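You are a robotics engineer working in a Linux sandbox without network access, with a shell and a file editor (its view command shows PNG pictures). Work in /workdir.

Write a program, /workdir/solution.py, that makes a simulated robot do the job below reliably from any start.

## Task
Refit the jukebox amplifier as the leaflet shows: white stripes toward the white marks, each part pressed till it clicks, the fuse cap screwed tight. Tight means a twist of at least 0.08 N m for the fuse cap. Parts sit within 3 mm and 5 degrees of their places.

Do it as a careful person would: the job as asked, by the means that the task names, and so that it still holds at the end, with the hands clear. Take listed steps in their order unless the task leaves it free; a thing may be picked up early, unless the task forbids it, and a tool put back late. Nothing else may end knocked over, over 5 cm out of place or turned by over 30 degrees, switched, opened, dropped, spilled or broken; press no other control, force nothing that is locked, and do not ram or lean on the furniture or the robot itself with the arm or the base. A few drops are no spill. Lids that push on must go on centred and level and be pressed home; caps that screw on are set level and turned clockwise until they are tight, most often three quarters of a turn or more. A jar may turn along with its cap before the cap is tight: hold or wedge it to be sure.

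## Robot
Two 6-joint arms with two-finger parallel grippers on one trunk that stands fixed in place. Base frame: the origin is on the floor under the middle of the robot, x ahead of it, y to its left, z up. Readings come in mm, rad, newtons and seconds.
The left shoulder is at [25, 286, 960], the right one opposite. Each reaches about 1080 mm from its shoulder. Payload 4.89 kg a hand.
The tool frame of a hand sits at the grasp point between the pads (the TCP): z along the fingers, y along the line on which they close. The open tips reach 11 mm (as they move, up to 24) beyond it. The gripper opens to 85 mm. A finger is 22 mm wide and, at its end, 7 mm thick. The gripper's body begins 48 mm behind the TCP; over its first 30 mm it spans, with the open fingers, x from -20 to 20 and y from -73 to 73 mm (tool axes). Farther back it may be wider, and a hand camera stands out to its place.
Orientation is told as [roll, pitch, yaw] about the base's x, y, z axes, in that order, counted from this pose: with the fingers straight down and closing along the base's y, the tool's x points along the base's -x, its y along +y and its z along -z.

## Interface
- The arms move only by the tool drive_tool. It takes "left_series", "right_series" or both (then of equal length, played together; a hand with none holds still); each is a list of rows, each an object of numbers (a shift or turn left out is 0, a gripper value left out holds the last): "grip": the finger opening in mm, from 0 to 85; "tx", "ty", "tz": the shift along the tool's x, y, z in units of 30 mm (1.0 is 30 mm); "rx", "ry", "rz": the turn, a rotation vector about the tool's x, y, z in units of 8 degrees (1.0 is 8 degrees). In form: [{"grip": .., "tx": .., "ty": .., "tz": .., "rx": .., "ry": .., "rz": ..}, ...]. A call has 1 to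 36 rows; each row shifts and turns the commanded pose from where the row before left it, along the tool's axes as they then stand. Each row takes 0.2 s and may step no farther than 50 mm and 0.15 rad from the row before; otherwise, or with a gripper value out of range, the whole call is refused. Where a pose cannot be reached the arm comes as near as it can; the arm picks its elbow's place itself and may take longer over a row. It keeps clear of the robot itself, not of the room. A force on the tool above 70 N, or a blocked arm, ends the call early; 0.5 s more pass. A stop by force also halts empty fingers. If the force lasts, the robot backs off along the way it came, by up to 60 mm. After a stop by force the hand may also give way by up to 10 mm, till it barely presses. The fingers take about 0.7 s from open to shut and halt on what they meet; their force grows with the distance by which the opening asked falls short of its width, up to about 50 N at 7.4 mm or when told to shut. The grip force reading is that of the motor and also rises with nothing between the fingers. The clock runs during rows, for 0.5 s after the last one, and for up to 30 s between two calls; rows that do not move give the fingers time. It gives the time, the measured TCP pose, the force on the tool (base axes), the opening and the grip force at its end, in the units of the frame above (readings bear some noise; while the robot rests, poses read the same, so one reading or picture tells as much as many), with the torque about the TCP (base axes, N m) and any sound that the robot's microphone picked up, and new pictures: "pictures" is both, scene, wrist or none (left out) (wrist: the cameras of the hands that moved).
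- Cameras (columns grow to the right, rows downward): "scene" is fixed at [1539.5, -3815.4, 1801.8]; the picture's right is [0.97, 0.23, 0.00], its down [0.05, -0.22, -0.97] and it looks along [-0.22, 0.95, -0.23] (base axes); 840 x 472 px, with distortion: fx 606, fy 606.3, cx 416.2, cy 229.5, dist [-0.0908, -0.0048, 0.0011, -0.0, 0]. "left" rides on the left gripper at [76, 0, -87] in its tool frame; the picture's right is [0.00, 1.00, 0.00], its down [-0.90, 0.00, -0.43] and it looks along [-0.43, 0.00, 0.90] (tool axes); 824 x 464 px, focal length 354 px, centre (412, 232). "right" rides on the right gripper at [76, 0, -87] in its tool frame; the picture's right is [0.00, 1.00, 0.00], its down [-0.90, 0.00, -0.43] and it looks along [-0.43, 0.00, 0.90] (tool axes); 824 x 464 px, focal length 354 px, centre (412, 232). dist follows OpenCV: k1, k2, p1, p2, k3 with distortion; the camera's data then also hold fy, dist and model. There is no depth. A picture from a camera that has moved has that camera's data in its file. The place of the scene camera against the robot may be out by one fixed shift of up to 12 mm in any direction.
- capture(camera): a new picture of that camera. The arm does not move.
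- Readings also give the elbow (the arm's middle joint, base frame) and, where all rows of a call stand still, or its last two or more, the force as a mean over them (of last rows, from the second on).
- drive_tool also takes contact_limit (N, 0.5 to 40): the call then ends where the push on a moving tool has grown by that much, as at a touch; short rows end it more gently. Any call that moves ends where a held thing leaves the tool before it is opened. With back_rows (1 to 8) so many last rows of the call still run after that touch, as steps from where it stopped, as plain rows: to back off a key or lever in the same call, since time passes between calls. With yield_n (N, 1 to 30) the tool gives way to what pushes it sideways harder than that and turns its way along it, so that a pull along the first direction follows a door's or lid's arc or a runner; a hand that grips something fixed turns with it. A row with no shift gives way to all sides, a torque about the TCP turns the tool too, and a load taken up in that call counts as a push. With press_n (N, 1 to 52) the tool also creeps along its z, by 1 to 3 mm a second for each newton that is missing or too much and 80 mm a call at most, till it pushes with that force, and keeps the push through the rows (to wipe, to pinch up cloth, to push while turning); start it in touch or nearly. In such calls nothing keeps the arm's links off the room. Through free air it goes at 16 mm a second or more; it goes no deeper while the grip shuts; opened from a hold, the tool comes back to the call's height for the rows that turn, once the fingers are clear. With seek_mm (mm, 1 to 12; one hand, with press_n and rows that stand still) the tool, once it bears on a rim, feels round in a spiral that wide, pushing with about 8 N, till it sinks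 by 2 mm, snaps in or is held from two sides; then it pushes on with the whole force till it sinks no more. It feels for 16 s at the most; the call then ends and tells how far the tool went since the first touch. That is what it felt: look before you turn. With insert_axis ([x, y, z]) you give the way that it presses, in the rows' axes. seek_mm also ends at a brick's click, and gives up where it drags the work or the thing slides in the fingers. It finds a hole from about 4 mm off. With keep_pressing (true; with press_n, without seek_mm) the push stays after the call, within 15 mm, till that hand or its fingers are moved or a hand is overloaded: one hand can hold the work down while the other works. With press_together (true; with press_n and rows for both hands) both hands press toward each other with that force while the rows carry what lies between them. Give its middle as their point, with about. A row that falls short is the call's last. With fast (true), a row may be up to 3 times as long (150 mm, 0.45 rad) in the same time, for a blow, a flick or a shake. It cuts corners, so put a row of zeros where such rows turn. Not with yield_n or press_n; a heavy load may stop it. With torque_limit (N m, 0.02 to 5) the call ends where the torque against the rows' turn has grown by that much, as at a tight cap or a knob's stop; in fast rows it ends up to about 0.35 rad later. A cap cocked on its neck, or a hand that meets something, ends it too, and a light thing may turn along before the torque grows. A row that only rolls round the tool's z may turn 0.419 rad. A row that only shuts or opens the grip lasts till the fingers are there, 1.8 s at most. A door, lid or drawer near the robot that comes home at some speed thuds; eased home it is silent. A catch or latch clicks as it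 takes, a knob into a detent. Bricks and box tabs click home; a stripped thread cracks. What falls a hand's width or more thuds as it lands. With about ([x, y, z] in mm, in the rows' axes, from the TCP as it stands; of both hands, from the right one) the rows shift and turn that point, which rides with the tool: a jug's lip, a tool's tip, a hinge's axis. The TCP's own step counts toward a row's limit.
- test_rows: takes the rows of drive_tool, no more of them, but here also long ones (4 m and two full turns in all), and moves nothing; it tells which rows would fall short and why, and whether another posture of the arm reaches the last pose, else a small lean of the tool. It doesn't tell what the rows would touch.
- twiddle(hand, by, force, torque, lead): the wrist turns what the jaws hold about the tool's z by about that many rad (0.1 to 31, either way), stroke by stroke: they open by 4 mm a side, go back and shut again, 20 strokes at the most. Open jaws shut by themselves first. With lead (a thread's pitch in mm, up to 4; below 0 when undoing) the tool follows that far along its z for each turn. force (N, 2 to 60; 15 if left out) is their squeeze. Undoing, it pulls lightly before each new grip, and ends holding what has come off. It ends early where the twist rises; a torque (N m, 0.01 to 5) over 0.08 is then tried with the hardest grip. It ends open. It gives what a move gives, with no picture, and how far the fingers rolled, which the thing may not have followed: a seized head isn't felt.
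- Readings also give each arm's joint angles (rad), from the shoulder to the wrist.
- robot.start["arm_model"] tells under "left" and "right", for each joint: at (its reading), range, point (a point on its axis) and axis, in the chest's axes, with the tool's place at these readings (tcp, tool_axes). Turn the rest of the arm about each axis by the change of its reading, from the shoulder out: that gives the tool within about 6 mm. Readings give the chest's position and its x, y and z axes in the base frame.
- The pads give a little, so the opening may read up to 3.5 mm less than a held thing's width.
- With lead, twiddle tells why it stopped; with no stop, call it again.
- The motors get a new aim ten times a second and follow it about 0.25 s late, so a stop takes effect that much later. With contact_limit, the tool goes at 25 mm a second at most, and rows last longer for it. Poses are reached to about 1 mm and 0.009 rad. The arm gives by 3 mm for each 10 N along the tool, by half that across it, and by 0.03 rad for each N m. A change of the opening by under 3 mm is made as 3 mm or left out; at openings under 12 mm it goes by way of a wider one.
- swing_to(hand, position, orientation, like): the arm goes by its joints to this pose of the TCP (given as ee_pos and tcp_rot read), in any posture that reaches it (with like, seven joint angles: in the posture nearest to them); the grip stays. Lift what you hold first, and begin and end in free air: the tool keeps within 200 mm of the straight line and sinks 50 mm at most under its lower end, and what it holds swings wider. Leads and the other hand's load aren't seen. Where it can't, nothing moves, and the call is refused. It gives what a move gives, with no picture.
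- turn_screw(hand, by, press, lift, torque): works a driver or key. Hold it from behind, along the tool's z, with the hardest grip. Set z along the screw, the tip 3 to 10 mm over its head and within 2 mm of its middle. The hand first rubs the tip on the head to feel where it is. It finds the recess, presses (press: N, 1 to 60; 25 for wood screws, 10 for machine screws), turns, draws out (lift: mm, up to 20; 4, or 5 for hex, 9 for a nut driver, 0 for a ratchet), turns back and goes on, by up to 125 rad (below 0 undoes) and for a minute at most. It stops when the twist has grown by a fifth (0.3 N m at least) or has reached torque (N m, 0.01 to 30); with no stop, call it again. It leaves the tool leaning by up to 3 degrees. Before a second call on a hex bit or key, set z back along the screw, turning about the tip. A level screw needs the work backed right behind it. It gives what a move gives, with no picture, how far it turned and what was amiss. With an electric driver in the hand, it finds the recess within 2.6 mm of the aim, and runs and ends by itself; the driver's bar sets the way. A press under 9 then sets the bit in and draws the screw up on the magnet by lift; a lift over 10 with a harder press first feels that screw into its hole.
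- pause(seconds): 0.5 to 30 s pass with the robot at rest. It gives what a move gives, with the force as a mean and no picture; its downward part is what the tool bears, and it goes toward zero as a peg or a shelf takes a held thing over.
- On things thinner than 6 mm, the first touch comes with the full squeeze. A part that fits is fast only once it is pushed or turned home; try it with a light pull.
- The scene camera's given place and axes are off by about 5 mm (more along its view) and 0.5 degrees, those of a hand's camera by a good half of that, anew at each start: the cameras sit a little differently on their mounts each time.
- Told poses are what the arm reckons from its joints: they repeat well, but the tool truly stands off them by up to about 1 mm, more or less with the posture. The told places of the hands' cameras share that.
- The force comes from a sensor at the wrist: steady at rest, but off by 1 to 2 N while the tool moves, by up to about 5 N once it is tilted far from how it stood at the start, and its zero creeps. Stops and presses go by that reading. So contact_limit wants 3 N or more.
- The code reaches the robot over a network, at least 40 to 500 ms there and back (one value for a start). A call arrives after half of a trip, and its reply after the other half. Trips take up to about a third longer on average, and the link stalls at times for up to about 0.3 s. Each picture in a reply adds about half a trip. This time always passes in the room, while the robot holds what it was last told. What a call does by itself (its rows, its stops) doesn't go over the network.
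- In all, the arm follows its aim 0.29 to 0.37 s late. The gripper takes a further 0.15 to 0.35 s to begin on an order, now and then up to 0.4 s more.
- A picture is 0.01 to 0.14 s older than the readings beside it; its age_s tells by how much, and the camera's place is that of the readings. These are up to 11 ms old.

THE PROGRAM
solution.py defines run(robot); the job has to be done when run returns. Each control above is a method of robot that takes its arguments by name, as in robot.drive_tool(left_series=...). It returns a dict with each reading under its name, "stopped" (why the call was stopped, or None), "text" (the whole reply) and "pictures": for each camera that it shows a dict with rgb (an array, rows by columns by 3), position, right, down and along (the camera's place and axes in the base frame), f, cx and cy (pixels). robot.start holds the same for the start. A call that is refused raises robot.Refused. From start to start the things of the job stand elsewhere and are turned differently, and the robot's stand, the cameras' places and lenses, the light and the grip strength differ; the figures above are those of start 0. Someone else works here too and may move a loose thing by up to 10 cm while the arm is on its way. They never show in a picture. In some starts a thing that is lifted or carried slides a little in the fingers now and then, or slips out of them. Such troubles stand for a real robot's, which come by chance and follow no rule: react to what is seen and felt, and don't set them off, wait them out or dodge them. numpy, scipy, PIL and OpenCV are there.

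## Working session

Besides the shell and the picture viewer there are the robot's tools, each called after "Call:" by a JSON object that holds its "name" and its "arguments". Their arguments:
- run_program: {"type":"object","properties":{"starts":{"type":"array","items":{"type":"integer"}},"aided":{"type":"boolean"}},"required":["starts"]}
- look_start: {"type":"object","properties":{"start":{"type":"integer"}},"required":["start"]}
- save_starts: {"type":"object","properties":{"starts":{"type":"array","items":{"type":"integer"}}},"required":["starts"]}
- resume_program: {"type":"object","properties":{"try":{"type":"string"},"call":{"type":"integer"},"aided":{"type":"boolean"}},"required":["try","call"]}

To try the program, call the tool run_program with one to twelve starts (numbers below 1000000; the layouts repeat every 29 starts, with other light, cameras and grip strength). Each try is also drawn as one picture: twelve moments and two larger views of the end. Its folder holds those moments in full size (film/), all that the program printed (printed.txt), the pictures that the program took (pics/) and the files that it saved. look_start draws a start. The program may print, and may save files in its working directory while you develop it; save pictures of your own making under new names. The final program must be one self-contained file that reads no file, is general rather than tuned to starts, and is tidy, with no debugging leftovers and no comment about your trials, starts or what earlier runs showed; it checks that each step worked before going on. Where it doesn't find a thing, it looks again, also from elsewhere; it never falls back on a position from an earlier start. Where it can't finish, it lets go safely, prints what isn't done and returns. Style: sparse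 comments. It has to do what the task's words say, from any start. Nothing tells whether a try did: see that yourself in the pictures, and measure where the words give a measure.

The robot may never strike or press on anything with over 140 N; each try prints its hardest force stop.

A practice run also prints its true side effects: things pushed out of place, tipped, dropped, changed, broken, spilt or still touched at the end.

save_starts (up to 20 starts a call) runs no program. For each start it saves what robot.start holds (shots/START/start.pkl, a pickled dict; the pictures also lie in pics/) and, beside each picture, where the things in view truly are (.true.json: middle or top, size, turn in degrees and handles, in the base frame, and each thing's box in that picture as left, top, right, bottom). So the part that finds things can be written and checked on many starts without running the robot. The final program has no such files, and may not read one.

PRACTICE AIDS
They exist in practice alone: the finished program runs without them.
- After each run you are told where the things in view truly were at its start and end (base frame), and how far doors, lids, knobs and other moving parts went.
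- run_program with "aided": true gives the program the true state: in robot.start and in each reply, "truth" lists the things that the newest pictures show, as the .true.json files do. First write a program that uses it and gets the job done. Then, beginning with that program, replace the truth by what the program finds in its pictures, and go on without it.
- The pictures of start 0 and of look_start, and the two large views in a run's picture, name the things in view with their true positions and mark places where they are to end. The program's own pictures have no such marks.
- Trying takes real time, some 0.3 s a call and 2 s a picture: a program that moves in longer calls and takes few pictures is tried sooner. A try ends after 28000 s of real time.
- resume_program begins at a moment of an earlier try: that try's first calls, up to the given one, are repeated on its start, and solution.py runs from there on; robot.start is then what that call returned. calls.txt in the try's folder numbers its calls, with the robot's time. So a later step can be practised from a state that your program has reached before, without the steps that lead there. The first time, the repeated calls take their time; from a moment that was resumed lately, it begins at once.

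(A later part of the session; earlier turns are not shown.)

```bash
cd /workdir && bash build.sh dev && cat build.sh && cat src/g_job.py
```

```text
2286 solution.py
cd /workdir; if [ "$1" = dev ]; then cat src/[a-x]*_*.py > solution.py; else cat src/[a-w]*_*.py > solution.py; fi; python -m py_compile solution.py && wc -l solution.py
# ---------------------------------------------------------------- the job

ATTEMPTS = 12
HARDEST_PUSH = 56


class Fitter(Planner):
    """Finds the parts, carries them from hand to hand and fits them."""

    # Looking

    def look(self, wishes, arms=None):
        """Takes a view for each (target, direction, distance, roll), with the arm that suits it best."""
        plans = []
        for wish in wishes:
            options = [(*self.lookout(arm, *wish), arm) for arm in arms or self.arms]
            plans.append(min(options, key=lambda option: option[0]))
        views = []
        for arm in self.arms:
            for pose in [pose for _, pose, chosen in plans if chosen is arm and pose is not None]:
                self.park(self.other(arm))
                self.ready(arm, 85)
                self.go(arm, pose)
                views.append(self.picture(arm))
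        return views

    def bearing(self):
        return np.arctan2(*self.scene.bench()[1::-1, 1])

    def overview(self, tilt=0):
        bench = self.scene.bench()
        places = [(-260, -170), (-260, 70), (-30, 70), (-30, -170), (200, -170), (200, 70), (430, 70), (430, -170)]
        along = unit(tilt * bench[:3, 1] - UP)
        return self.look([(apply(bench, [*place, 0]), along, 400, self.bearing()) for place in places])

    def find_chassis(self, views):
        """Finds the chassis, and on it the true places of both hand cameras."""
        scene = self.scene
        scene.grid = None
        scene.chassis, match = spot_chassis(views, scene.table)
        if match < 0.3:
            views += self.look([(vector(700, y, scene.table), -UP, 450, 0) for y in (-500, -170, 170, 500)])
            scene.chassis, match = spot_chassis(views, scene.table)
        views += self.overview()
        scene.lay_out(views, calibrate(views, spot_chassis(views, scene.table)[0])[0])
        close, ahead = [], self.bearing()
        for arm in self.arms:
            wishes = [(apply(scene.bench(), [-30, -20, 60]), vector(np.cos(ahead + side), np.sin(ahead + side), 0) * lean - UP,
                       distance, ahead + roll)
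                      for distance, lean, side, roll in ((270, 0, 0, 0), (200, 0.35, 0, np.pi / 2), (190, 0.45, np.pi / 2, np.pi),
                                                         (200, 0.35, 0, -np.pi / 2), (170, 0.45, -np.pi / 2, 0))]
            close += self.look(wishes, [arm])
        chassis, sightings = calibrate(views + close, scene.chassis)
        if min(sightings.values()) < 4:
            raise Failed('a camera does not see the sockets')
        del close
        scene.lay_out(views, chassis)
        scene.find_parts(views)

    def follow_chassis(self):
        """Looks whether the chassis has slid or been moved."""
        scene = self.scene
        wishes = [(apply(scene.chassis, [x, y, 60]), -UP, 220, None) for x, y in ((-65, -40), (0, 20))]
        views = self.look(wishes, [arm for arm in self.arms if not arm.load])
        chassis = refit_chassis(views, scene.chassis)
        if chassis is None and not any(arm.load for arm in self.arms):
            views += self.overview()
            chassis = refit_chassis(views, spot_chassis(views, scene.table)[0])
        if chassis is not None:
            scene.chassis = chassis

    def take_stock(self, tilt):
        views = self.overview(tilt)
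        self.scene.lay_out(views, self.scene.chassis)
        self.scene.find_parts(views)

    def look_closely(self, part):
        """Two near views of a part, from its two ends if it lies."""
        along = unit(part.pose[:3, 2 if part.lies else 0] * [1, 1, 0])
        arm = min(self.arms, key=lambda arm: norm(part.centre - arm.chain.base))
        return self.look([(part.centre, 0.55 * side * along - UP, 175, None) for side in (-1, 1)], [arm])

    def locate(self, part):
        """Refits a resting part and its neighbours from near by, and gives its rating."""
        scene, views = self.scene, self.look_closely(part)
        scene.refresh(views, part.centre)
        rating = scene.rate(views, part, (-5, -3, 0, 3, 5))
        if rating < LIKELY:
            raise Failed('it is not where it was seen')
        for other in scene.parts:
            if other is not part and gap_to_balls(other.balls(), part.balls()) < 40:
                before = other.pose
                if scene.rate(views, other) < LIKELY:
                    other.pose = before
        scene.map_clutter()
        return rating

    def height_of(self, part):
        """How far above home a part stands in its seat."""
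        x, score = fit_outline(part.kind, self.look_closely(part), lambda x, _: shift(*x) @ part.pose, [0.8, 0.8, 4], part.sunk)
        if score < LIKELY:
            raise Failed('it does not stand in its place')
        return x[2]

    def stripe_error(self, part):
        """How far the stripe of a seated part is turned from its mark."""
        errors, stripe = [], apply(part.pose, [16, 0, 19])
        for side in (-0.3, 0.3, 0, -0.6, 0.6):
            for view in self.look([(stripe, -0.55 * (part.pose @ turn(z=side))[:3, 0] - UP, 150, None)]):
                errors += [error for error in [seated_stripe(part, view)] if error is not None]
            if len(errors) > 1 and np.sort(np.abs(errors - np.median(errors)))[1] < 2 * DEG:
                break
        return np.median(errors or [0])

    def roll_to(self, arm, eye, azimuth):
        """Rolls a hand till the eye sees it from an azimuth about the tool's z."""
        rolls = np.linspace(JOINTS_LOW[5], JOINTS_HIGH[5], 240) - arm.q[5]
        q = arm.q + np.outer(rolls, np.eye(6)[5])
        x, y, _ = apply(inv(arm.chain.forward(q)[0]), [eye])[:, 0].T
        best = rolls[np.abs(wrap(np.arctan2(y, x) - azimuth)).argmin()]
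        sense = np.sign((inv(arm.chain.forward(q[0])[0]) @ arm.chain.forward(q[1])[0])[1, 0])
        steps = np.linspace(0, sense * best, int(abs(best) / 0.3) + 2)[1:]
        self.follow(arm, arm.aim @ turn(z=np.r_[steps, steps[-1]]))

    def inspect(self, holder):
        """Shows the load to the other hand's camera, to learn how it sits in the fingers."""
        viewer, load = self.other(holder), holder.load
        stand, lookout = self.plan_showing(holder)
        self.go(holder, stand)
        self.ready(viewer, 85)
        self.go(viewer, lookout)
        eye, views = (viewer.measured @ EYE)[:3, 3], []
        for azimuth in (90, 180, -90, 0) if load.kind.keyed else (90, -90):
            self.roll_to(holder, eye, azimuth * DEG)
            views.append(self.picture(viewer))
        if fit_held(holder, views + [self.picture(holder)]) < LIKELY:
            raise Failed('the hand does not hold what it should')
        if load.kind.keyed:
            load.pose = load.pose @ turn(z=find_stripe(holder, views))
            self.roll_to(holder, eye, np.arctan2(*load.pose[1::-1, 0]))
            view = self.picture(viewer)
            pose, facing = facing_camera(holder, view)
            if (stripe := centre_stripe(view, pose)) is None:
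                raise Failed('its stripe does not show')
            load.pose, load.stripe_seen = load.pose @ turn(z=facing + stripe), True
        self.park(viewer)

    # Picking up and passing on

    def hold(self, arm, part, width):
        """Shuts the fingers on a part and checks that they have it."""
        self.grip(arm, 0)
        if not -5 < arm.opening - width < 3.5:
            self.grip(arm, width + 10)
            self.straight(arm, arm.aim @ shift(z=-BACK_OFF), 10)
            raise Failed('the fingers missed it')
        pose = inv(arm.measured) @ part.pose
        arm.load = Part(part.kind, centred(pose, part.kind, width), 0, part.stripe_seen)
        arm.held_width, arm.slid = width, False

    def release(self, arm, play):
        arm.load = None
        self.grip(arm, arm.held_width + play)

    def approach(self, arm, pose, slack=2.5, grazes=0):
        """Goes straight to a pose, and backs off if it is stopped by more than so many touches."""
        for _ in range(grazes + 1):
            if self.straight(arm, pose, 8, contact_limit=6) or norm(arm.measured[:3, 3] - pose[:3, 3]) < slack:
                return
        self.scene.bumps.append(pose[:3, 3])
        self.straight(arm, pose @ shift(z=-BACK_OFF))
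        raise Failed('something is in the way')

    def drag(self, part):
        arm, pose, pull = self.plan_drag(part)
        self.ready(arm, 0)
        self.go(arm, shift(z=LIFT) @ pose)
        if not self.straight(arm, shift(z=-5) @ pose, 2, contact_limit=3):
            self.straight(arm, shift(z=-1.5) @ arm.aim)
        for leg in pull:
            self.straight(arm, frame(leg) @ arm.aim, 3)
        self.straight(arm, shift(z=LIFT) @ arm.aim, 4)

    def twist(self, arm, until, **options):
        """Turns a cap stroke by stroke, and tells whether it came to the stop that was wanted."""
        for _ in range(5):
            reply = self.take(self.robot.twiddle(hand=arm.name, force=20, **options))
            arm.aim = arm.measured
            if until in str(reply['stopped']):
                return True
        return False

    def lift(self, arm, part, seat):
        """Lifts what the hand has taken. A part that sits badly in its seat is pulled or screwed off."""
        height, pull = LIFT, 12
        if norm(part.centre - self.scene.seated(seat).centre) < 10:
            height = max(LIFT, seat.mouth - seat.z + 15)
            if seat.kind is FUSE_CAP:
                self.twist(arm, 'come off', by=-12, torque=0.6, lead=-1.5)
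                self.grip(arm, 0)
            else:
                pull = 38
        above = shift(z=height) @ arm.aim
        if not any(self.straight(arm, above, 4, contact_limit=pull) for _ in range(2)):
            self.release(arm, 10)
            self.straight(arm, arm.aim @ shift(z=-BACK_OFF))
            raise Failed('it does not come free')

    def pick(self, seat, seatable):
        """Picks up a part for a seat, and gives the arm that holds it."""
        scene, drags = self.scene, 0
        for doubt in (0.7, 0.6, 0.5, 0.4, 0.3):
            if not scene.found(seat.kind):
                raise Failed('none is in sight')
            part = max(scene.found(seat.kind), key=lambda part: min(self.gaps(part.balls(), [part], floor=40), 15))
            scene.doubted.append(part)
            rating = self.locate(part)
            plan = self.plan_pick(part, seatable)
            on_table = part.centre[2] < scene.table + part.kind.girth + 8
            if part.lies and on_table and (not plan or plan[0] > 10 + 3 * drags):
                self.drag(part)
                scene.doubted.pop()
                self.take_stock(0)
                drags += 1
                continue
            if not plan:
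                raise Failed('it cannot be reached')
            _, arm, grasp, play = plan
            tool = part.pose @ grasp.pose
            self.ready(arm, grasp.width + play)
            self.go(arm, tool @ shift(z=-BACK_OFF))
            if scene.still_there(self.picture(arm), part) > doubt * rating:
                self.approach(arm, tool, grazes=1)
                self.hold(arm, part, grasp.width)
                scene.remove(part)
                self.lift(arm, part, seat)
                return arm
        raise Failed('it cannot be picked up')

    def hand_over(self, giver, wanted):
        """Passes the load to the other hand by one of the wanted grasps; tells whether there was a way to."""
        taker = self.other(giver)
        for _ in range(3):
            plan = len(wanted) and self.plan_hand_over(giver, wanted)
            if not plan:
                return False
            meeting, grasp = plan
            self.go(giver, meeting)
            self.ready(taker, grasp.width + PLAY)
            self.go(taker, giver.measured @ giver.load.pose @ grasp.pose @ shift(z=-BACK_OFF))
            if 0 < fit_held(giver, [self.picture(giver), self.picture(taker)]) < LIKELY:
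                raise Failed('it does not show as it should between the hands')
            part = Part(giver.load.kind, giver.measured @ giver.load.pose, 0, giver.load.stripe_seen)
            if self.room_between(giver, grasp[None])[0] > 1 and taker.reaches((part.pose @ grasp.pose)[None, None])[1][0]:
                self.straight(taker, part.pose @ grasp.pose @ shift(z=-BACK_OFF / 2))
                self.approach(taker, part.pose @ grasp.pose, 1.5)
                self.hold(taker, part, grasp.width)
                self.release(giver, 10)
                self.straight(giver, giver.aim @ shift(z=-BACK_OFF))
                return True
        return False

    def put_down(self, arm):
        pose, load = self.plan_put_down(arm), arm.load
        if pose is None:
            raise Failed('there is no room to put it down')
        self.go(arm, shift(z=LIFT) @ pose)
        self.straight(arm, shift(z=-2) @ pose, 5, contact_limit=3)
        self.release(arm, 12)
        self.scene.parts.append(Part(load.kind, arm.measured @ load.pose))
        self.scene.bare &= ~self.scene.covered(self.scene.parts[-1].solids(), 2)
        self.straight(arm, arm.aim @ shift(z=-BACK_OFF), 10)

    def fetch(self, seat):
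        """Gets a part into a hand that can fit it; gives that arm and its pose with the part at home."""
        kind = seat.kind
        seatable = {arm: self.seatable(arm, seat) for arm in self.arms}
        arm = next((arm for arm in self.arms if arm.load), None) or self.pick(seat, seatable)
        for _ in range(8):
            other = self.other(arm)
            if self.seating(arm, seat) is not None:
                self.inspect(arm)
                if (pose := self.seating(arm, seat)) is not None:
                    return arm, pose
            wanted = self.seatable(other, seat, False) if arm.load.stripe_seen else seatable[other]
            by_foot = grasps(kind, 'foot', (45, 60, 75, 90))
            by_foot = by_foot[(by_foot.cost < by_foot.cost.min() + 1.5) & (not kind.flat)].rolled(circle(8))
            endwise = abs(arm.load.pose[2, 2]) > 0.9
            if self.hand_over(arm, wanted) or (endwise or len(seatable[arm])) and self.hand_over(arm, by_foot):
                arm = other
            else:
                self.put_down(arm)
                arm = self.pick(seat, seatable)
        raise Failed('no hand gets a fitting hold of it')

    # Fitting

    def push(self, arm, deepest, zero, hardest=HARDEST_PUSH):
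        """Pushes down, harder step by step, till something clicks or the tool is too deep; then eases off."""
        clicks = self.clicks
        while self.clicks == clicks and (force := arm.force - zero)[2] < hardest - 3 and arm.measured[2, 3] > deepest:
            if not self.straight(arm, shift(z=-np.clip(0.3 * (hardest - force[2]), 1.5, 5)) @ arm.aim, 2):
                break
        for _ in range(3):
            if (force := arm.force - zero)[2] > 9 or norm(force[:2]) > 6:
                self.straight(arm, shift(*0.12 * force[:2], 0.27 * max(force[2] - 4, 0)) @ arm.aim, 4)

    def lower(self, arm, seat, home):
        """Lets the load down into its seat; gives the force reading in free air, and whether it had to feel round."""
        top = seat.mouth - seat.z + 15
        self.go(arm, next(pose for pose in shift(z=np.array([max(top, 85), top + 15, top])) @ home
                          if arm.reaches(pose[None, None])[1][0]))
        view = self.picture(arm)
        arm.slid = not arm.slid and has_slid(arm, view)
        if arm.slid:
            raise Failed('it has slid in the fingers')
        home[:2, 3] += socket_offset(view, self.scene.chassis)
        self.straight(arm, shift(z=top - 5) @ home)
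        self.drive(arm, [{}])
        zero, lag = arm.force, (arm.aim - arm.measured)[:3, 3]
        self.straight(arm, shift(*lag[:2], -1) @ home, 3, contact_limit=3.5)
        touch = arm.measured[2, 3]
        if touch > home[2, 3] + 3.5 and seat.kind not in (BULB, FUSE, FUSE_CAP):
            self.push(arm, touch - 2.5, zero, 20)
        on_rim = seat.kind is FUSE_CAP or arm.measured[2, 3] > max(home[2, 3] + 3.5, touch - 2.5)
        if on_rim and self.drive(arm, [{}] * 5, press_n=10, seek_mm=4, insert_axis=list(-home[2, :3])):
            arm.aim = frame((zero - arm.force) * [0.15, 0.15, 0.3]) @ arm.measured
        return zero, on_rim

    def give_up(self, arm, seat, why):
        self.straight(arm, shift(z=seat.mouth - seat.z + 12) @ arm.aim, 5)
        raise Failed(why)

    def withdraw(self, arm, seat):
        self.straight(arm, shift(z=seat.kind.length - seat.kind.split + 25) @ arm.aim, 10)

    def insert(self, arm, seat, home):
        """Fits the load, lets go of it, and checks that it is home."""
        kind, clicks, part = seat.kind, self.clicks, self.scene.seated(seat)
        zero, felt_round = self.lower(arm, seat, home)
        if kind not in (FUSE, FUSE_CAP) and self.clicks <= clicks and arm.measured[2, 3] - home[2, 3] < seat.mouth - seat.z - 2:
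            self.push(arm, home[2, 3] - 4, zero)
        height = arm.measured[2, 3] - home[2, 3]
        if self.clicks <= clicks and height > (8 if kind is FUSE_CAP else 3.5 if kind is FUSE else -2):
            self.give_up(arm, seat, 'it does not go in')
        if kind is FUSE_CAP:
            self.screw(arm, seat, home)
        else:
            self.release(arm, 8)
        self.withdraw(arm, seat)
        self.scene.parts.append(part)
        if felt_round:
            self.follow_chassis()
            slide = self.scene.seated(seat).pose @ inv(part.pose)
            part.pose, home = slide @ part.pose, slide @ home
        if kind in (FUSE, FUSE_CAP):
            if self.height_of(part) > 2.5:
                raise Failed('it stands too high')
        elif self.clicks <= clicks:
            self.press_on_top(arm, part, home)
        if kind.keyed:
            self.line_up(arm, seat, part, home)
        self.scene.parts.remove(part)

    def press_on_top(self, arm, part, home):
        """Presses a part home with the shut fingertips."""
        clicks, top = self.clicks, apply(part.pose, [0, 0, part.kind.length + self.height_of(part)])
        pose = frame(top, home[:3, :3]) @ shift(z=-tip(0))
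        self.ready(arm, 0)
        self.go(arm, shift(z=18) @ pose)
        zero = arm.force
        self.straight(arm, shift(z=-3) @ pose, 3, contact_limit=4)
        self.push(arm, pose[2, 3] - 12, zero)
        self.straight(arm, shift(z=30) @ pose)
        if self.clicks <= clicks:
            raise Failed('it does not click home')

    def line_up(self, arm, seat, part, home):
        """Looks at a seated part's stripe; if it is off its mark, turns the part and presses it home again."""
        clicks = self.clicks
        for _ in range(3):
            if abs(error := self.stripe_error(part)) < 2.8 * DEG:
                return
            self.ready(arm, arm.held_width + 8)
            self.go(arm, home @ shift(z=-BACK_OFF))
            zero = arm.force
            self.approach(arm, home)
            self.hold(arm, part, arm.held_width)
            self.straight(arm, part.pose @ turn(z=-error) @ inv(part.pose) @ arm.aim)
            self.straight(arm, shift(z=3) @ arm.aim, 2)
            if self.clicks < clicks:
                self.push(arm, home[2, 3] - 4, zero)
            self.release(arm, 8)
            self.withdraw(arm, seat)
            if self.clicks < clicks:
                self.press_on_top(arm, part, home)
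        raise Failed('its stripe is off the mark')

    def screw(self, arm, seat, home):
        """Starts the cap on its thread without letting go, tries it with a pull, and twists it tight."""
        rolls = np.linspace(0, min(arm.roll_left(arm.q), FIRST_TURN), 13)[1:]
        self.follow(arm, arm.aim @ turn(z=rolls), press_n=5, torque_limit=0.2)
        started = arm.measured
        self.straight(arm, shift(z=9) @ arm.aim, 2, contact_limit=10)
        if arm.measured[2, 3] > started[2, 3] + 2:
            self.give_up(arm, seat, 'it does not catch the thread')
        self.release(arm, 8)
        self.settle(arm)
        self.straight(arm, started)
        if not self.twist(arm, 'twist', by=12, torque=0.2, lead=1.5):
            self.withdraw(arm, seat)
            raise Failed('it does not get tight')

    def start_afresh(self, attempt):
        """Gets the arms apart after a failure, and looks the table over again if no part is in hand."""
        holder = next((arm for arm in self.arms if arm.load), None)
        for arm in (*self.arms, *self.arms):
            if arm is not holder:
                self.park(arm)
        self.follow_chassis()
        if not holder:
            self.scene.astray |= attempt > 2
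            self.take_stock(0.3 * (attempt % 3 - 1))
        elif attempt % 3 == 0:
            self.put_down(holder)

    def fit(self, seat):
        self.scene.astray = False
        for attempt in range(ATTEMPTS):
            try:
                if attempt:
                    self.start_afresh(attempt)
                arm, home = self.fetch(seat)
                self.insert(arm, seat, home)
                self.scene.fitted.append(seat)
                return
            except Failed as trouble:
                print(f'{seat.kind.name}: {trouble}')
        raise Failed(f'the {seat.kind.name} could not be fitted')

    def work(self, views):
        self.find_chassis(views)
        for seat in JOB:
            self.fit(seat)

    def clear_away(self):
        """Puts down what the hands still hold, and takes them away from the work."""
        for arm in self.arms:
            for step in (self.put_down, self.park) if arm.load else (self.park,):
                try:
                    step(arm)
                except Failed as trouble:
                    print(f'{arm.name} arm: {trouble}')


def run(robot):
    fitter = Fitter(robot, Scene())
    try:
        fitter.work([fitter.view(arm, robot.start['pictures'][arm.name]) for arm in fitter.arms])
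    except Failed as trouble:
        print(f'Stopped: {trouble}.')
    fitter.clear_away()
    left = [seat.kind.name for seat in JOB if seat not in fitter.scene.fitted]
    if fitter.clicks < sum(seat.kind not in (FUSE, FUSE_CAP) for seat in fitter.scene.fitted):
        print('A pop was heard: a fitted part may have come loose.')
    print('Not fitted: ' + ', '.join(left) if left else 'All parts are fitted.')
```

```bash
cd /workdir && cat src/f_plans.py
```

```text
# ---------------------------------------------------------------- planning grasps and poses

BACK_OFF = 55   # from where a hand comes straight at a part
LIFT = 35
FIRST_TURN = 4.2    # of the fuse cap, which starts it on its thread
PLAY = 16       # by how much the fingers open beyond a part's width


@dataclass
class Grasps:
    """Ways to hold a part."""
    pose: np.ndarray    # of the tool, in the part's frame
    width: np.ndarray
    cost: np.ndarray

    def __len__(self):
        return len(self.cost)

    def __getitem__(self, index):
        return Grasps(self.pose[index], self.width[index], self.cost[index])

    def __add__(self, other):
        return Grasps(*(np.concatenate(pair) for pair in zip(vars(self).values(), vars(other).values())))

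    def rolled(self, angles, costs=0):
        i, k = combos(np.arange(len(self)), np.arange(len(angles)))
        return Grasps(turn(z=angles)[k] @ self.pose[i], self.width[i], self.cost[i] + (costs + 0 * angles)[k])

    def hands(self, play, back=0, place=np.eye(4)):
        """The spheres of the hands round a part at a place, opened by play and drawn back."""
        own = np.array([hand_balls(min(round(width + play), 85)) for width in self.width])
        return np.concatenate([apply(place @ self.pose @ shift(z=-back), own[..., :3]), own[..., 3:]], -1)


@cache
def grasps(kind, end, pitches):
    """Grasps from a part's +x side. At pitch 0 the hand comes from the given end, and those that keep to it cost least."""
    pitch, s, dip = (a[:, None] for a in combos(np.radians(pitches), np.arange(-12, kind.length + 13), (2, 4, 7, 11)))
    slant = pitch if end == 'top' else np.pi - pitch
    sin, cos, z = np.sin(slant), np.cos(slant), np.arange(0.25, kind.length, 0.5)
    beyond = (dip - 11 * np.abs(cos)) / np.maximum(sin, 0.01)
    behind = (z - s) * cos + beyond
    on_pad = np.minimum(11 - np.abs((z - s) * sin), np.minimum(behind, 37 - behind))
    width = 2 * (kind.radius(z) * (on_pad > -1.5)).max(1, keepdims=True)
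    contact = ((on_pad > 0) & (2 * kind.radius(z) > np.maximum(width - 0.6, 1.4 * kind.girth))).sum(1) / 2
    pitch, s, dip, slant, beyond, width = (a[:, 0] for a in (pitch, s, dip, slant, beyond, width))
    pose = shift(z=s) @ turn(y=np.pi + slant) @ shift(z=beyond - tip(width))

    corners = apply(pose, vector(np.array([-11, 11]), 0, tip(width)[:, None]))[..., 2] - kind.split
    spare = corners.min(1) if end == 'top' else -corners.max(1)
    cost = np.maximum(12 - contact, 0) / 6 + np.interp(dip, (2, 4, 11), (1.6, 0.6, 0)) + np.abs(spare - 1.5) / 20 + np.clip(1 - spare, 0, 8) / 2
    cost += 0.7 * np.maximum(min(kind.length / 5, 10) - contact, 0)
    cost += np.interp(pitch / DEG, (0, 16, 45, 70, 90, 135), (0, 3, 0.2, 0, 0.2, 4))
    found = Grasps(pose, width, cost)[(contact >= 3.5) & (np.abs(beyond) < 16)]
    found = found[gap_to_balls(found.hands(0)[:, -14:], kind.balls()) > 2]
    return found + Grasps(found.pose @ turn(z=np.pi), found.width, found.cost)


def top_grasps(kind):
    sets = [grasps(kind, 'top', (pitch,)) for pitch in (0, 8, 16)]
    best = [found[found.cost < found.cost.min() + 0.8] for found in sets]
    return best[0][:len(best[0]) // 2] + best[1] + best[2]


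def end_to_end(kind):
    """Grasps of a short part by its two ends, from its +x side."""
    lean, aside, dip, roll = combos(np.arange(-45, 46, 9) * DEG, np.arange(-8, 9, 2), (0, 2, 4, 8), (0, np.pi))
    pose = (shift(y=aside, z=kind.length / 2) @ turn(z=lean) @ turn(y=-np.pi / 2) @ turn(z=np.pi / 2 + roll)
            @ shift(z=dip - tip(min(kind.length, 85))))
    found = Grasps(pose, 0 * lean + kind.length, 8 + np.abs(aside) / 6 + np.abs(lean) - np.minimum(dip, 4) / 3)
    return found[found.width < 72]


def fingertips(tools, opening):
    """The corners of the fingers' ends."""
    opening = np.minimum(opening, 85)[..., None]
    corners = FINGER_END + vector(0, opening / 2, tip(opening))
    return apply(tools, np.concatenate([corners, corners * [1, -1, 1]], -2))


def lowest_tip(tools, opening):
    return fingertips(tools, opening)[..., 2].min(-1)


def cheapest(costs, test, limit=3000):
    """Yields the indices that pass a test, the cheapest first."""
    order = np.argsort(costs, kind='stable')[:min(np.isfinite(costs).sum(), limit)]
    for k in range(0, len(order), 50):
        yield from order[k:k + 50][test(order[k:k + 50])]


def strain(q):
    """A cost for postures near the arm's limits, and for those that reach round to the other arm's side."""
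    limits = (np.maximum(0.4 - np.minimum(q - JOINTS_LOW, JOINTS_HIGH - q), 0) * [2, 2, 1, 2, 2, 1]).sum(-1)
    return limits + 8 * np.maximum(q[..., 0] - 0.3, 0) * np.maximum(q[..., 4] - 1.6, 0)


class Planner(Mover):
    """Chooses where to look from, and how and where to hold things."""

    def travel(self, arm, q):
        return 0.1 * norm((q - arm.q) * [2, 2, 2, 1, 1, 0.5], axis=-1) + strain(q)

    def lookout(self, arm, target, along, distance, roll):
        """The cost and the tool pose of the view that comes nearest to the one asked."""
        tilt, azimuth, rolls, far = combos(np.arange(1, 62, 10) * DEG, circle(12), circle(16), (1, 1.15, 1.4))
        ray = vector(np.sin(tilt) * np.cos(azimuth), np.sin(tilt) * np.sin(azimuth), -np.cos(tilt))
        poses = aimed(target, ray, distance * far, rolls)
        q = arm.chain.joints(poses)
        cost = 3 * norm(ray - unit(along), axis=1) + 2 * (far - 1) + self.travel(arm, q)
        if roll is not None:
            cost += np.abs(wrap(rolls - roll))

        def good(i):
            seen = self.scene.grid is None or self.scene.in_sight((poses[i] @ EYE)[:, :3, 3], target)
            return seen & (self.room(arm, arm.balls(q[i], 85)) > 20)

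        return next(((cost[i], poses[i]) for i in cheapest(cost, good)), (np.inf, None))

    def seating_paths(self, arm, seat, tools):
        """Joint angles over a seat and at it, and whether the arm gets there."""
        return arm.reaches(shift(z=np.array([seat.mouth - seat.z + 15, 0, -12])) @ tools[:, None])

    def seatable(self, arm, seat, any_roll=True):
        """The grasps from which an arm can fit a part."""
        base, rolls = top_grasps(seat.kind), circle(24)
        if seat.kind is FUSE_CAP:
            base = base[base.pose[:, 2, 2] < -0.999]
        found, home = base.rolled(rolls), self.scene.chassis @ seat.pose()
        q, good = self.seating_paths(arm, seat, home @ found.pose)
        good &= (q[:, 0, 2] > JOINTS_LOW[2] + 0.1) & (np.abs(q[:, 0, 5]) < JOINTS_HIGH[5] - 0.2)
        if good.any():
            links = arm.chain.forward(q[good, 1])[1]
            good[good] = self.room(arm, np.concatenate([found[good].hands(8, 0, home), links], 1)) > 1.4
        return base[good.reshape(len(base), -1).any(1)].rolled(rolls) if any_roll else found[good]

    def seating(self, arm, seat):
        """The tool pose that has the arm's load at home, or None."""
        yaws = circle(72)[[36]] if arm.load.stripe_seen else circle(72)
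        tools = self.scene.chassis @ seat.pose() @ turn(z=yaws) @ inv(arm.load.pose)
        q, good = self.seating_paths(arm, seat, tools)
        good &= tools[:, 2, 2] < -np.cos((4 if seat.kind is FUSE_CAP else 22) * DEG)
        if not good.any():
            return None
        gaps = self.room(arm, arm.balls(q[good, 1], arm.held_width + 8, loaded=False))
        cost = self.travel(arm, q[good, 0]) - np.minimum(gaps, 12) / 8
        if seat.kind is FUSE_CAP:
            cost += 3 * np.maximum(FIRST_TURN + 0.3 - arm.roll_left(q[good, 0]), 0)
        return tools[good][np.argmin(cost + 100 * (gaps < -0.5))] if gaps.max() > -0.5 else None

    def plan_pick(self, part, seatable):
        """The cost, the arm, the grasp and the fingers' play for picking up a part, or None."""
        options = []
        for arm in self.arms:
            if part.upright:
                found = seatable[arm] + top_grasps(part.kind).rolled(circle(24), 4)
            else:
                end = 'foot' if len(seatable[self.other(arm)]) else 'top'
                up = np.arctan2(part.pose[2, 1], part.pose[2, 0])
                leans = np.arange(-40, 41, 5) * DEG if part.lies else circle(18)
                found = grasps(part.kind, end, (45, 60, 75, 90, 105, 120, 135))
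                found = found.rolled(up + leans, 2 * np.abs(leans) * part.lies)
                found.cost += 0.4 * ((found.pose[:, 2, 0] > 0) == (end == 'top'))
                found += end_to_end(part.kind).rolled(np.array([up]))
                found.cost += 2 * (end == 'top')
            options += [(cost, arm, *rest) for cost, *rest in self.picks(arm, part, found)]
        return min(options, key=lambda option: option[0], default=None)

    def picks(self, arm, part, found):
        """Yields the best of some grasps for wide fingers, for narrow ones, and for ones that push loose things aside."""
        found = found[lowest_tip(part.pose @ found.pose, found.width) > self.scene.table + 0.4]
        tools = (part.pose @ found.pose)[:, None]
        q, good = arm.reaches(np.concatenate([tools @ shift(z=np.array([-BACK_OFF, -15, 0])), shift(z=LIFT) @ tools], 1))
        if not good.any():
            return
        found, q = found[good], q[good, :3]
        costs = found.cost + self.travel(arm, q[:, 0])
        wary = 1.5 * sum(norm(place - part.centre) < 0.5 * part.kind.length + 25 for place in self.scene.bumps)
        for play, margin, squeeze, extra in np.add(((PLAY, 2, 0, 0), (8, 1.5, 0, 1), (5, 1, 0, 2), (5, 1, 3.5, 4)), (0, wary, 0, 0)):
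            def clear(i):
                hands = np.stack([found[i].hands(play, back, part.pose) for back in (BACK_OFF, 15, 0)], 1)
                balls = np.concatenate([hands, arm.chain.forward(q[i])[1]], 2)
                return (self.room(arm, balls, [part], squeeze, margin) > margin).all(1)

            free = np.ones(len(found), bool)
            for back in range(0, 40, 3):
                if free.any():
                    tips = fingertips(part.pose @ found.pose[free] @ shift(z=-back), found.width[free] + play)
                    free[free] = self.gaps(np.pad(tips, ((0, 0), (0, 0), (0, 1))), [part], squeeze, margin) > margin
            for i in itertools.islice(cheapest(np.where(free, costs, np.inf), clear), 1):
                yield costs[i] + extra, found[i], play
                if costs[i] < costs.min() + 1:
                    return

    def plan_drag(self, part):
        """The arm, the pose of its shut fingertips on a lying part, and pulls along and across it that give it room."""
        scene, kind, balls = self.scene, part.kind, part.balls()
        along = unit(part.pose[:3, 2] * [1, 1, 0])
        place = frame(part.centre + kind.radius(kind.length / 2) * UP, np.column_stack([along, np.cross(UP, along), UP]))
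        ahead, across = combos((-60, -40, -20, 0, 20, 40, 60), (-16, 0, 16))
        pulls = np.stack([np.outer(ahead, along), np.outer(across, place[:3, 1])], 1)
        moves = np.array([[0, 0], [0.5, 0], [1, 0], [1, 0.5]]) @ pulls
        free = (scene.bare | scene.covered(part.solids(), 8)) & ~scene.covered(scene.furniture(), 0)
        room = sample(scene.distance_from(~free), scene.grid.cells(balls[:, :3] + moves[:, :, None])) - balls[:, 3]
        far = np.min([norm((part.centre + moves[:, -1] - arm.chain.base)[:, :2], axis=1) for arm in self.arms], axis=0)
        cost = np.maximum(far - 880, 0) / 8 - np.minimum(room[:, -1], 25).mean(1) + 100 * ~pulls.any((1, 2))
        cost += 3 * np.maximum(np.minimum(room[0, 0].min(), 0) - room.min((1, 2)), 0) + self.random.normal(size=len(cost))

        lean, pitch, yaw, aside = combos(np.arange(-40, 41, 10) * DEG, np.arange(-45, 46, 15) * DEG, circle(4), (0, -2, 2))
        tools = turn(x=lean) @ turn(y=pitch) @ turn(z=yaw) @ DOWN
        tips = fingertips(tools, np.zeros(1))
        low = tips[..., 2:] < tips[..., 2:].min(1, keepdims=True) + 0.5
        flat = (lean == 0) & (pitch == 0)
        tools = place @ shift(y=aside * flat) @ frame(-(tips * low).sum(1) / low.sum(1)) @ tools
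        for pull in pulls[np.argsort(cost)[:5]]:
            way = frame([LIFT * UP, 0 * UP, pull[0] / 2, pull[0], pull.sum(0), pull.sum(0) + LIFT * UP])
            for arm in self.arms:
                q, good = arm.reaches(way @ tools[:, None])
                tilt = np.where(good, np.abs(lean) + np.abs(pitch) + np.abs(aside) / 10, np.inf)
                for i in cheapest(tilt, lambda i: (self.room(arm, arm.balls(q[i], 0), [part]) > 1).all(1)):
                    return arm, tools[i], pull
        raise Failed('the part cannot be reached')

    def spots(self, count, low, high):
        """Random poses over the table, and costs that favour those low over its bare middle."""
        scene = self.scene
        inland = scene.distance_from(~scene.top)
        rows, columns = np.nonzero(inland > 30)
        k = self.random.integers(len(rows), size=count)
        cell, height = (rows[k], columns[k]), self.random.uniform(low, high, count)
        cost = height / 100 + np.maximum(200 - inland[cell], 0) / 50 + 1.0 * scene.covered(scene.furniture(), 30)[cell]
        axes = Rotation.from_quat(self.random.normal(size=(count, 4))).as_matrix()
        return frame(scene.grid.point(*cell) + height[:, None] * UP, axes), cost

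    def room_between(self, giver, wanted):
        """The least gap between the hands while the other one takes the giver's load by each grasp."""
        held = Grasps(inv(giver.load.pose)[None], np.array([giver.held_width]), np.zeros(1))
        pairs = [(wanted.hands(*way), held.hands(0)[0]) for way in ((PLAY, 15), (PLAY, 0), (0, 0))]
        pairs += [(wanted.hands(0), held.hands(10, back)[0]) for back in (0, 15)]
        return np.min([gap_to_balls(*pair) for pair in pairs], axis=0)

    def plan_hand_over(self, giver, wanted):
        """The giver's tool pose and the grasp by which the other hand takes its load, or None."""
        taker, held = self.other(giver), inv(giver.load.pose)
        crosswise = 0.3 * np.abs(wanted.pose[:, :3, 1] @ held[:3, 1])
        roomy = list(itertools.islice(cheapest(wanted.cost + crosswise, lambda i: self.room_between(giver, wanted[i]) > 2), 60))
        if not roomy:
            return None
        roomy = wanted[np.array(roomy)]
        roomy.cost -= np.minimum(self.room_between(giver, roomy), 8) / 8
        poses, cost = self.spots(40000, 50, 320)
        poses, grasp = poses @ shift(z=-giver.load.kind.length / 2), roomy[self.random.integers(len(roomy), size=len(cost))]
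        keep = (np.maximum((poses @ held)[:, 2, 2], (poses @ grasp.pose)[:, 2, 2]) < 0.2)
        poses, grasp, cost = poses[keep], grasp[keep], cost[keep]
        way = shift(z=np.array([0, -BACK_OFF]))
        qg, good_giver = giver.reaches((poses @ held)[:, None] @ way)
        qt, good_taker = taker.reaches((poses @ grasp.pose)[:, None] @ way)
        cost = np.where(good_giver & good_taker, cost + grasp.cost + self.travel(giver, qg[:, 0]) + strain(qt[:, 0]), np.inf)

        def clear(i):
            a, b = giver.balls(qg[i]), taker.balls(qt[i], roomy.width.max() + PLAY)
            apart = np.minimum(*(gap_to_balls(one[..., -len(LINK_RADII):, :], two) for one, two in ((a, b), (b, a))))
            return (np.min([self.room(giver, a), self.gaps(b), apart], axis=0) > 18).all(1)

        return next(((poses[i] @ held, grasp[i]) for i in cheapest(cost, clear)), None)

    def plan_showing(self, holder):
        """Poses for the holder and for the other hand, whose camera sees the load as the holder rolls it."""
        viewer = self.other(holder)
        poses, cost = self.spots(4000, 120, 330)
        q = holder.chain.joints(poses)
        q[:, 5] = 0 * q[:, 5] + holder.q[5]
        spun = np.repeat(q[:, None], 10, 1)
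        spun[..., 5] = circle(10)
        cost = np.where(poses[:, 2, 2] < 0.1, cost + 3 * self.travel(holder, q), np.inf)
        azimuth, rise, roll = combos(circle(12), (5 * DEG, 20 * DEG), circle(12))
        awkward = []
        for i in itertools.islice(cheapest(cost, lambda i: (self.room(holder, holder.balls(spun[i])) > 15).all(1)), 30):
            tool, swept = holder.chain.forward(q[i])[0], holder.balls(spun[i]).reshape(-1, 4)
            ray = -vector(np.cos(azimuth) * np.cos(rise), np.sin(azimuth) * np.cos(rise), np.sin(rise)) @ tool[:3, :3].T
            target = apply(tool @ holder.load.pose, [0, 0, 0.4 * holder.load.kind.length])
            views = aimed(target, ray, 155, roll)
            qv = viewer.chain.joints(views)

            def clear(k):
                balls = viewer.balls(qv[k], 85)
                return np.minimum(self.gaps(balls), gap_to_balls(balls, swept)) > 14

            costs = np.where(ray[:, 2] < -0.5, ray[:, 2] + self.travel(viewer, qv), np.inf)
            for k in itertools.islice(cheapest(costs, clear), 1):
                if strain(qv[k]) < 1.5:
                    return tool, views[k]
                awkward.append((cost[i] + costs[k], tool, views[k]))
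        if not awkward:
            raise Failed('no place to look the part over')
        return min(awkward, key=lambda option: option[0])[1:]

    def plan_put_down(self, arm):
        """The tool pose that rests the load on bare table, in both arms' reach if it can be."""
        scene, load = self.scene, arm.load
        poses, cost = self.spots(30000, 0, 0)
        room = sample(scene.distance_from(~scene.bare), scene.grid.cells(poses[:, :3, 3])) - load.kind.length / 2
        far = np.max([norm((poses[:, :3, 3] - a.chain.base)[:, :2], axis=1) for a in self.arms], axis=0)
        yaw, roll = self.random.uniform(-np.pi, np.pi, (2, len(cost)))
        off = self.random.choice([0, 0, 0, 0, -1, 1], len(cost)) * self.random.uniform(0, 1.2, len(cost))
        pitch = off + (0 if load.kind.flat else np.pi / 2)
        poses = frame(poses[:, :3, 3]) @ turn(z=yaw) @ turn(y=pitch) @ turn(z=roll) @ shift(z=-load.kind.length / 2)
        z, r = np.transpose(load.kind.profile)
        lowest = (poses[:, 2, 3, None] + z * np.cos(pitch)[:, None] - r * np.abs(np.sin(pitch))[:, None]).min(1)
        tools = shift(z=scene.table - lowest) @ poses @ inv(load.pose)
        drop = np.maximum(scene.table + 1 - lowest_tip(tools, np.array([arm.held_width])), 0)
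        tools = shift(z=drop) @ tools
        q, good = arm.reaches(np.stack([shift(z=LIFT) @ tools, tools, tools @ shift(z=-BACK_OFF)], 1))
        cost += np.maximum(far - 800, 0) / 50 + np.maximum(50 - room, 0) / 20 + 8 * np.abs(off) + drop / 2 + 2 * tools[:, 2, 2]
        cost = np.where(good & (room > 5) & (tools[:, 2, 2] < -0.6), cost + self.travel(arm, q[:, 0]), np.inf)

        def clear(i):
            return (self.room(arm, arm.balls(q[i], arm.held_width + 12, loaded=False), floor=2) > 2).all(1)

        return next((tools[i] for i in cheapest(cost, clear)), None)
```

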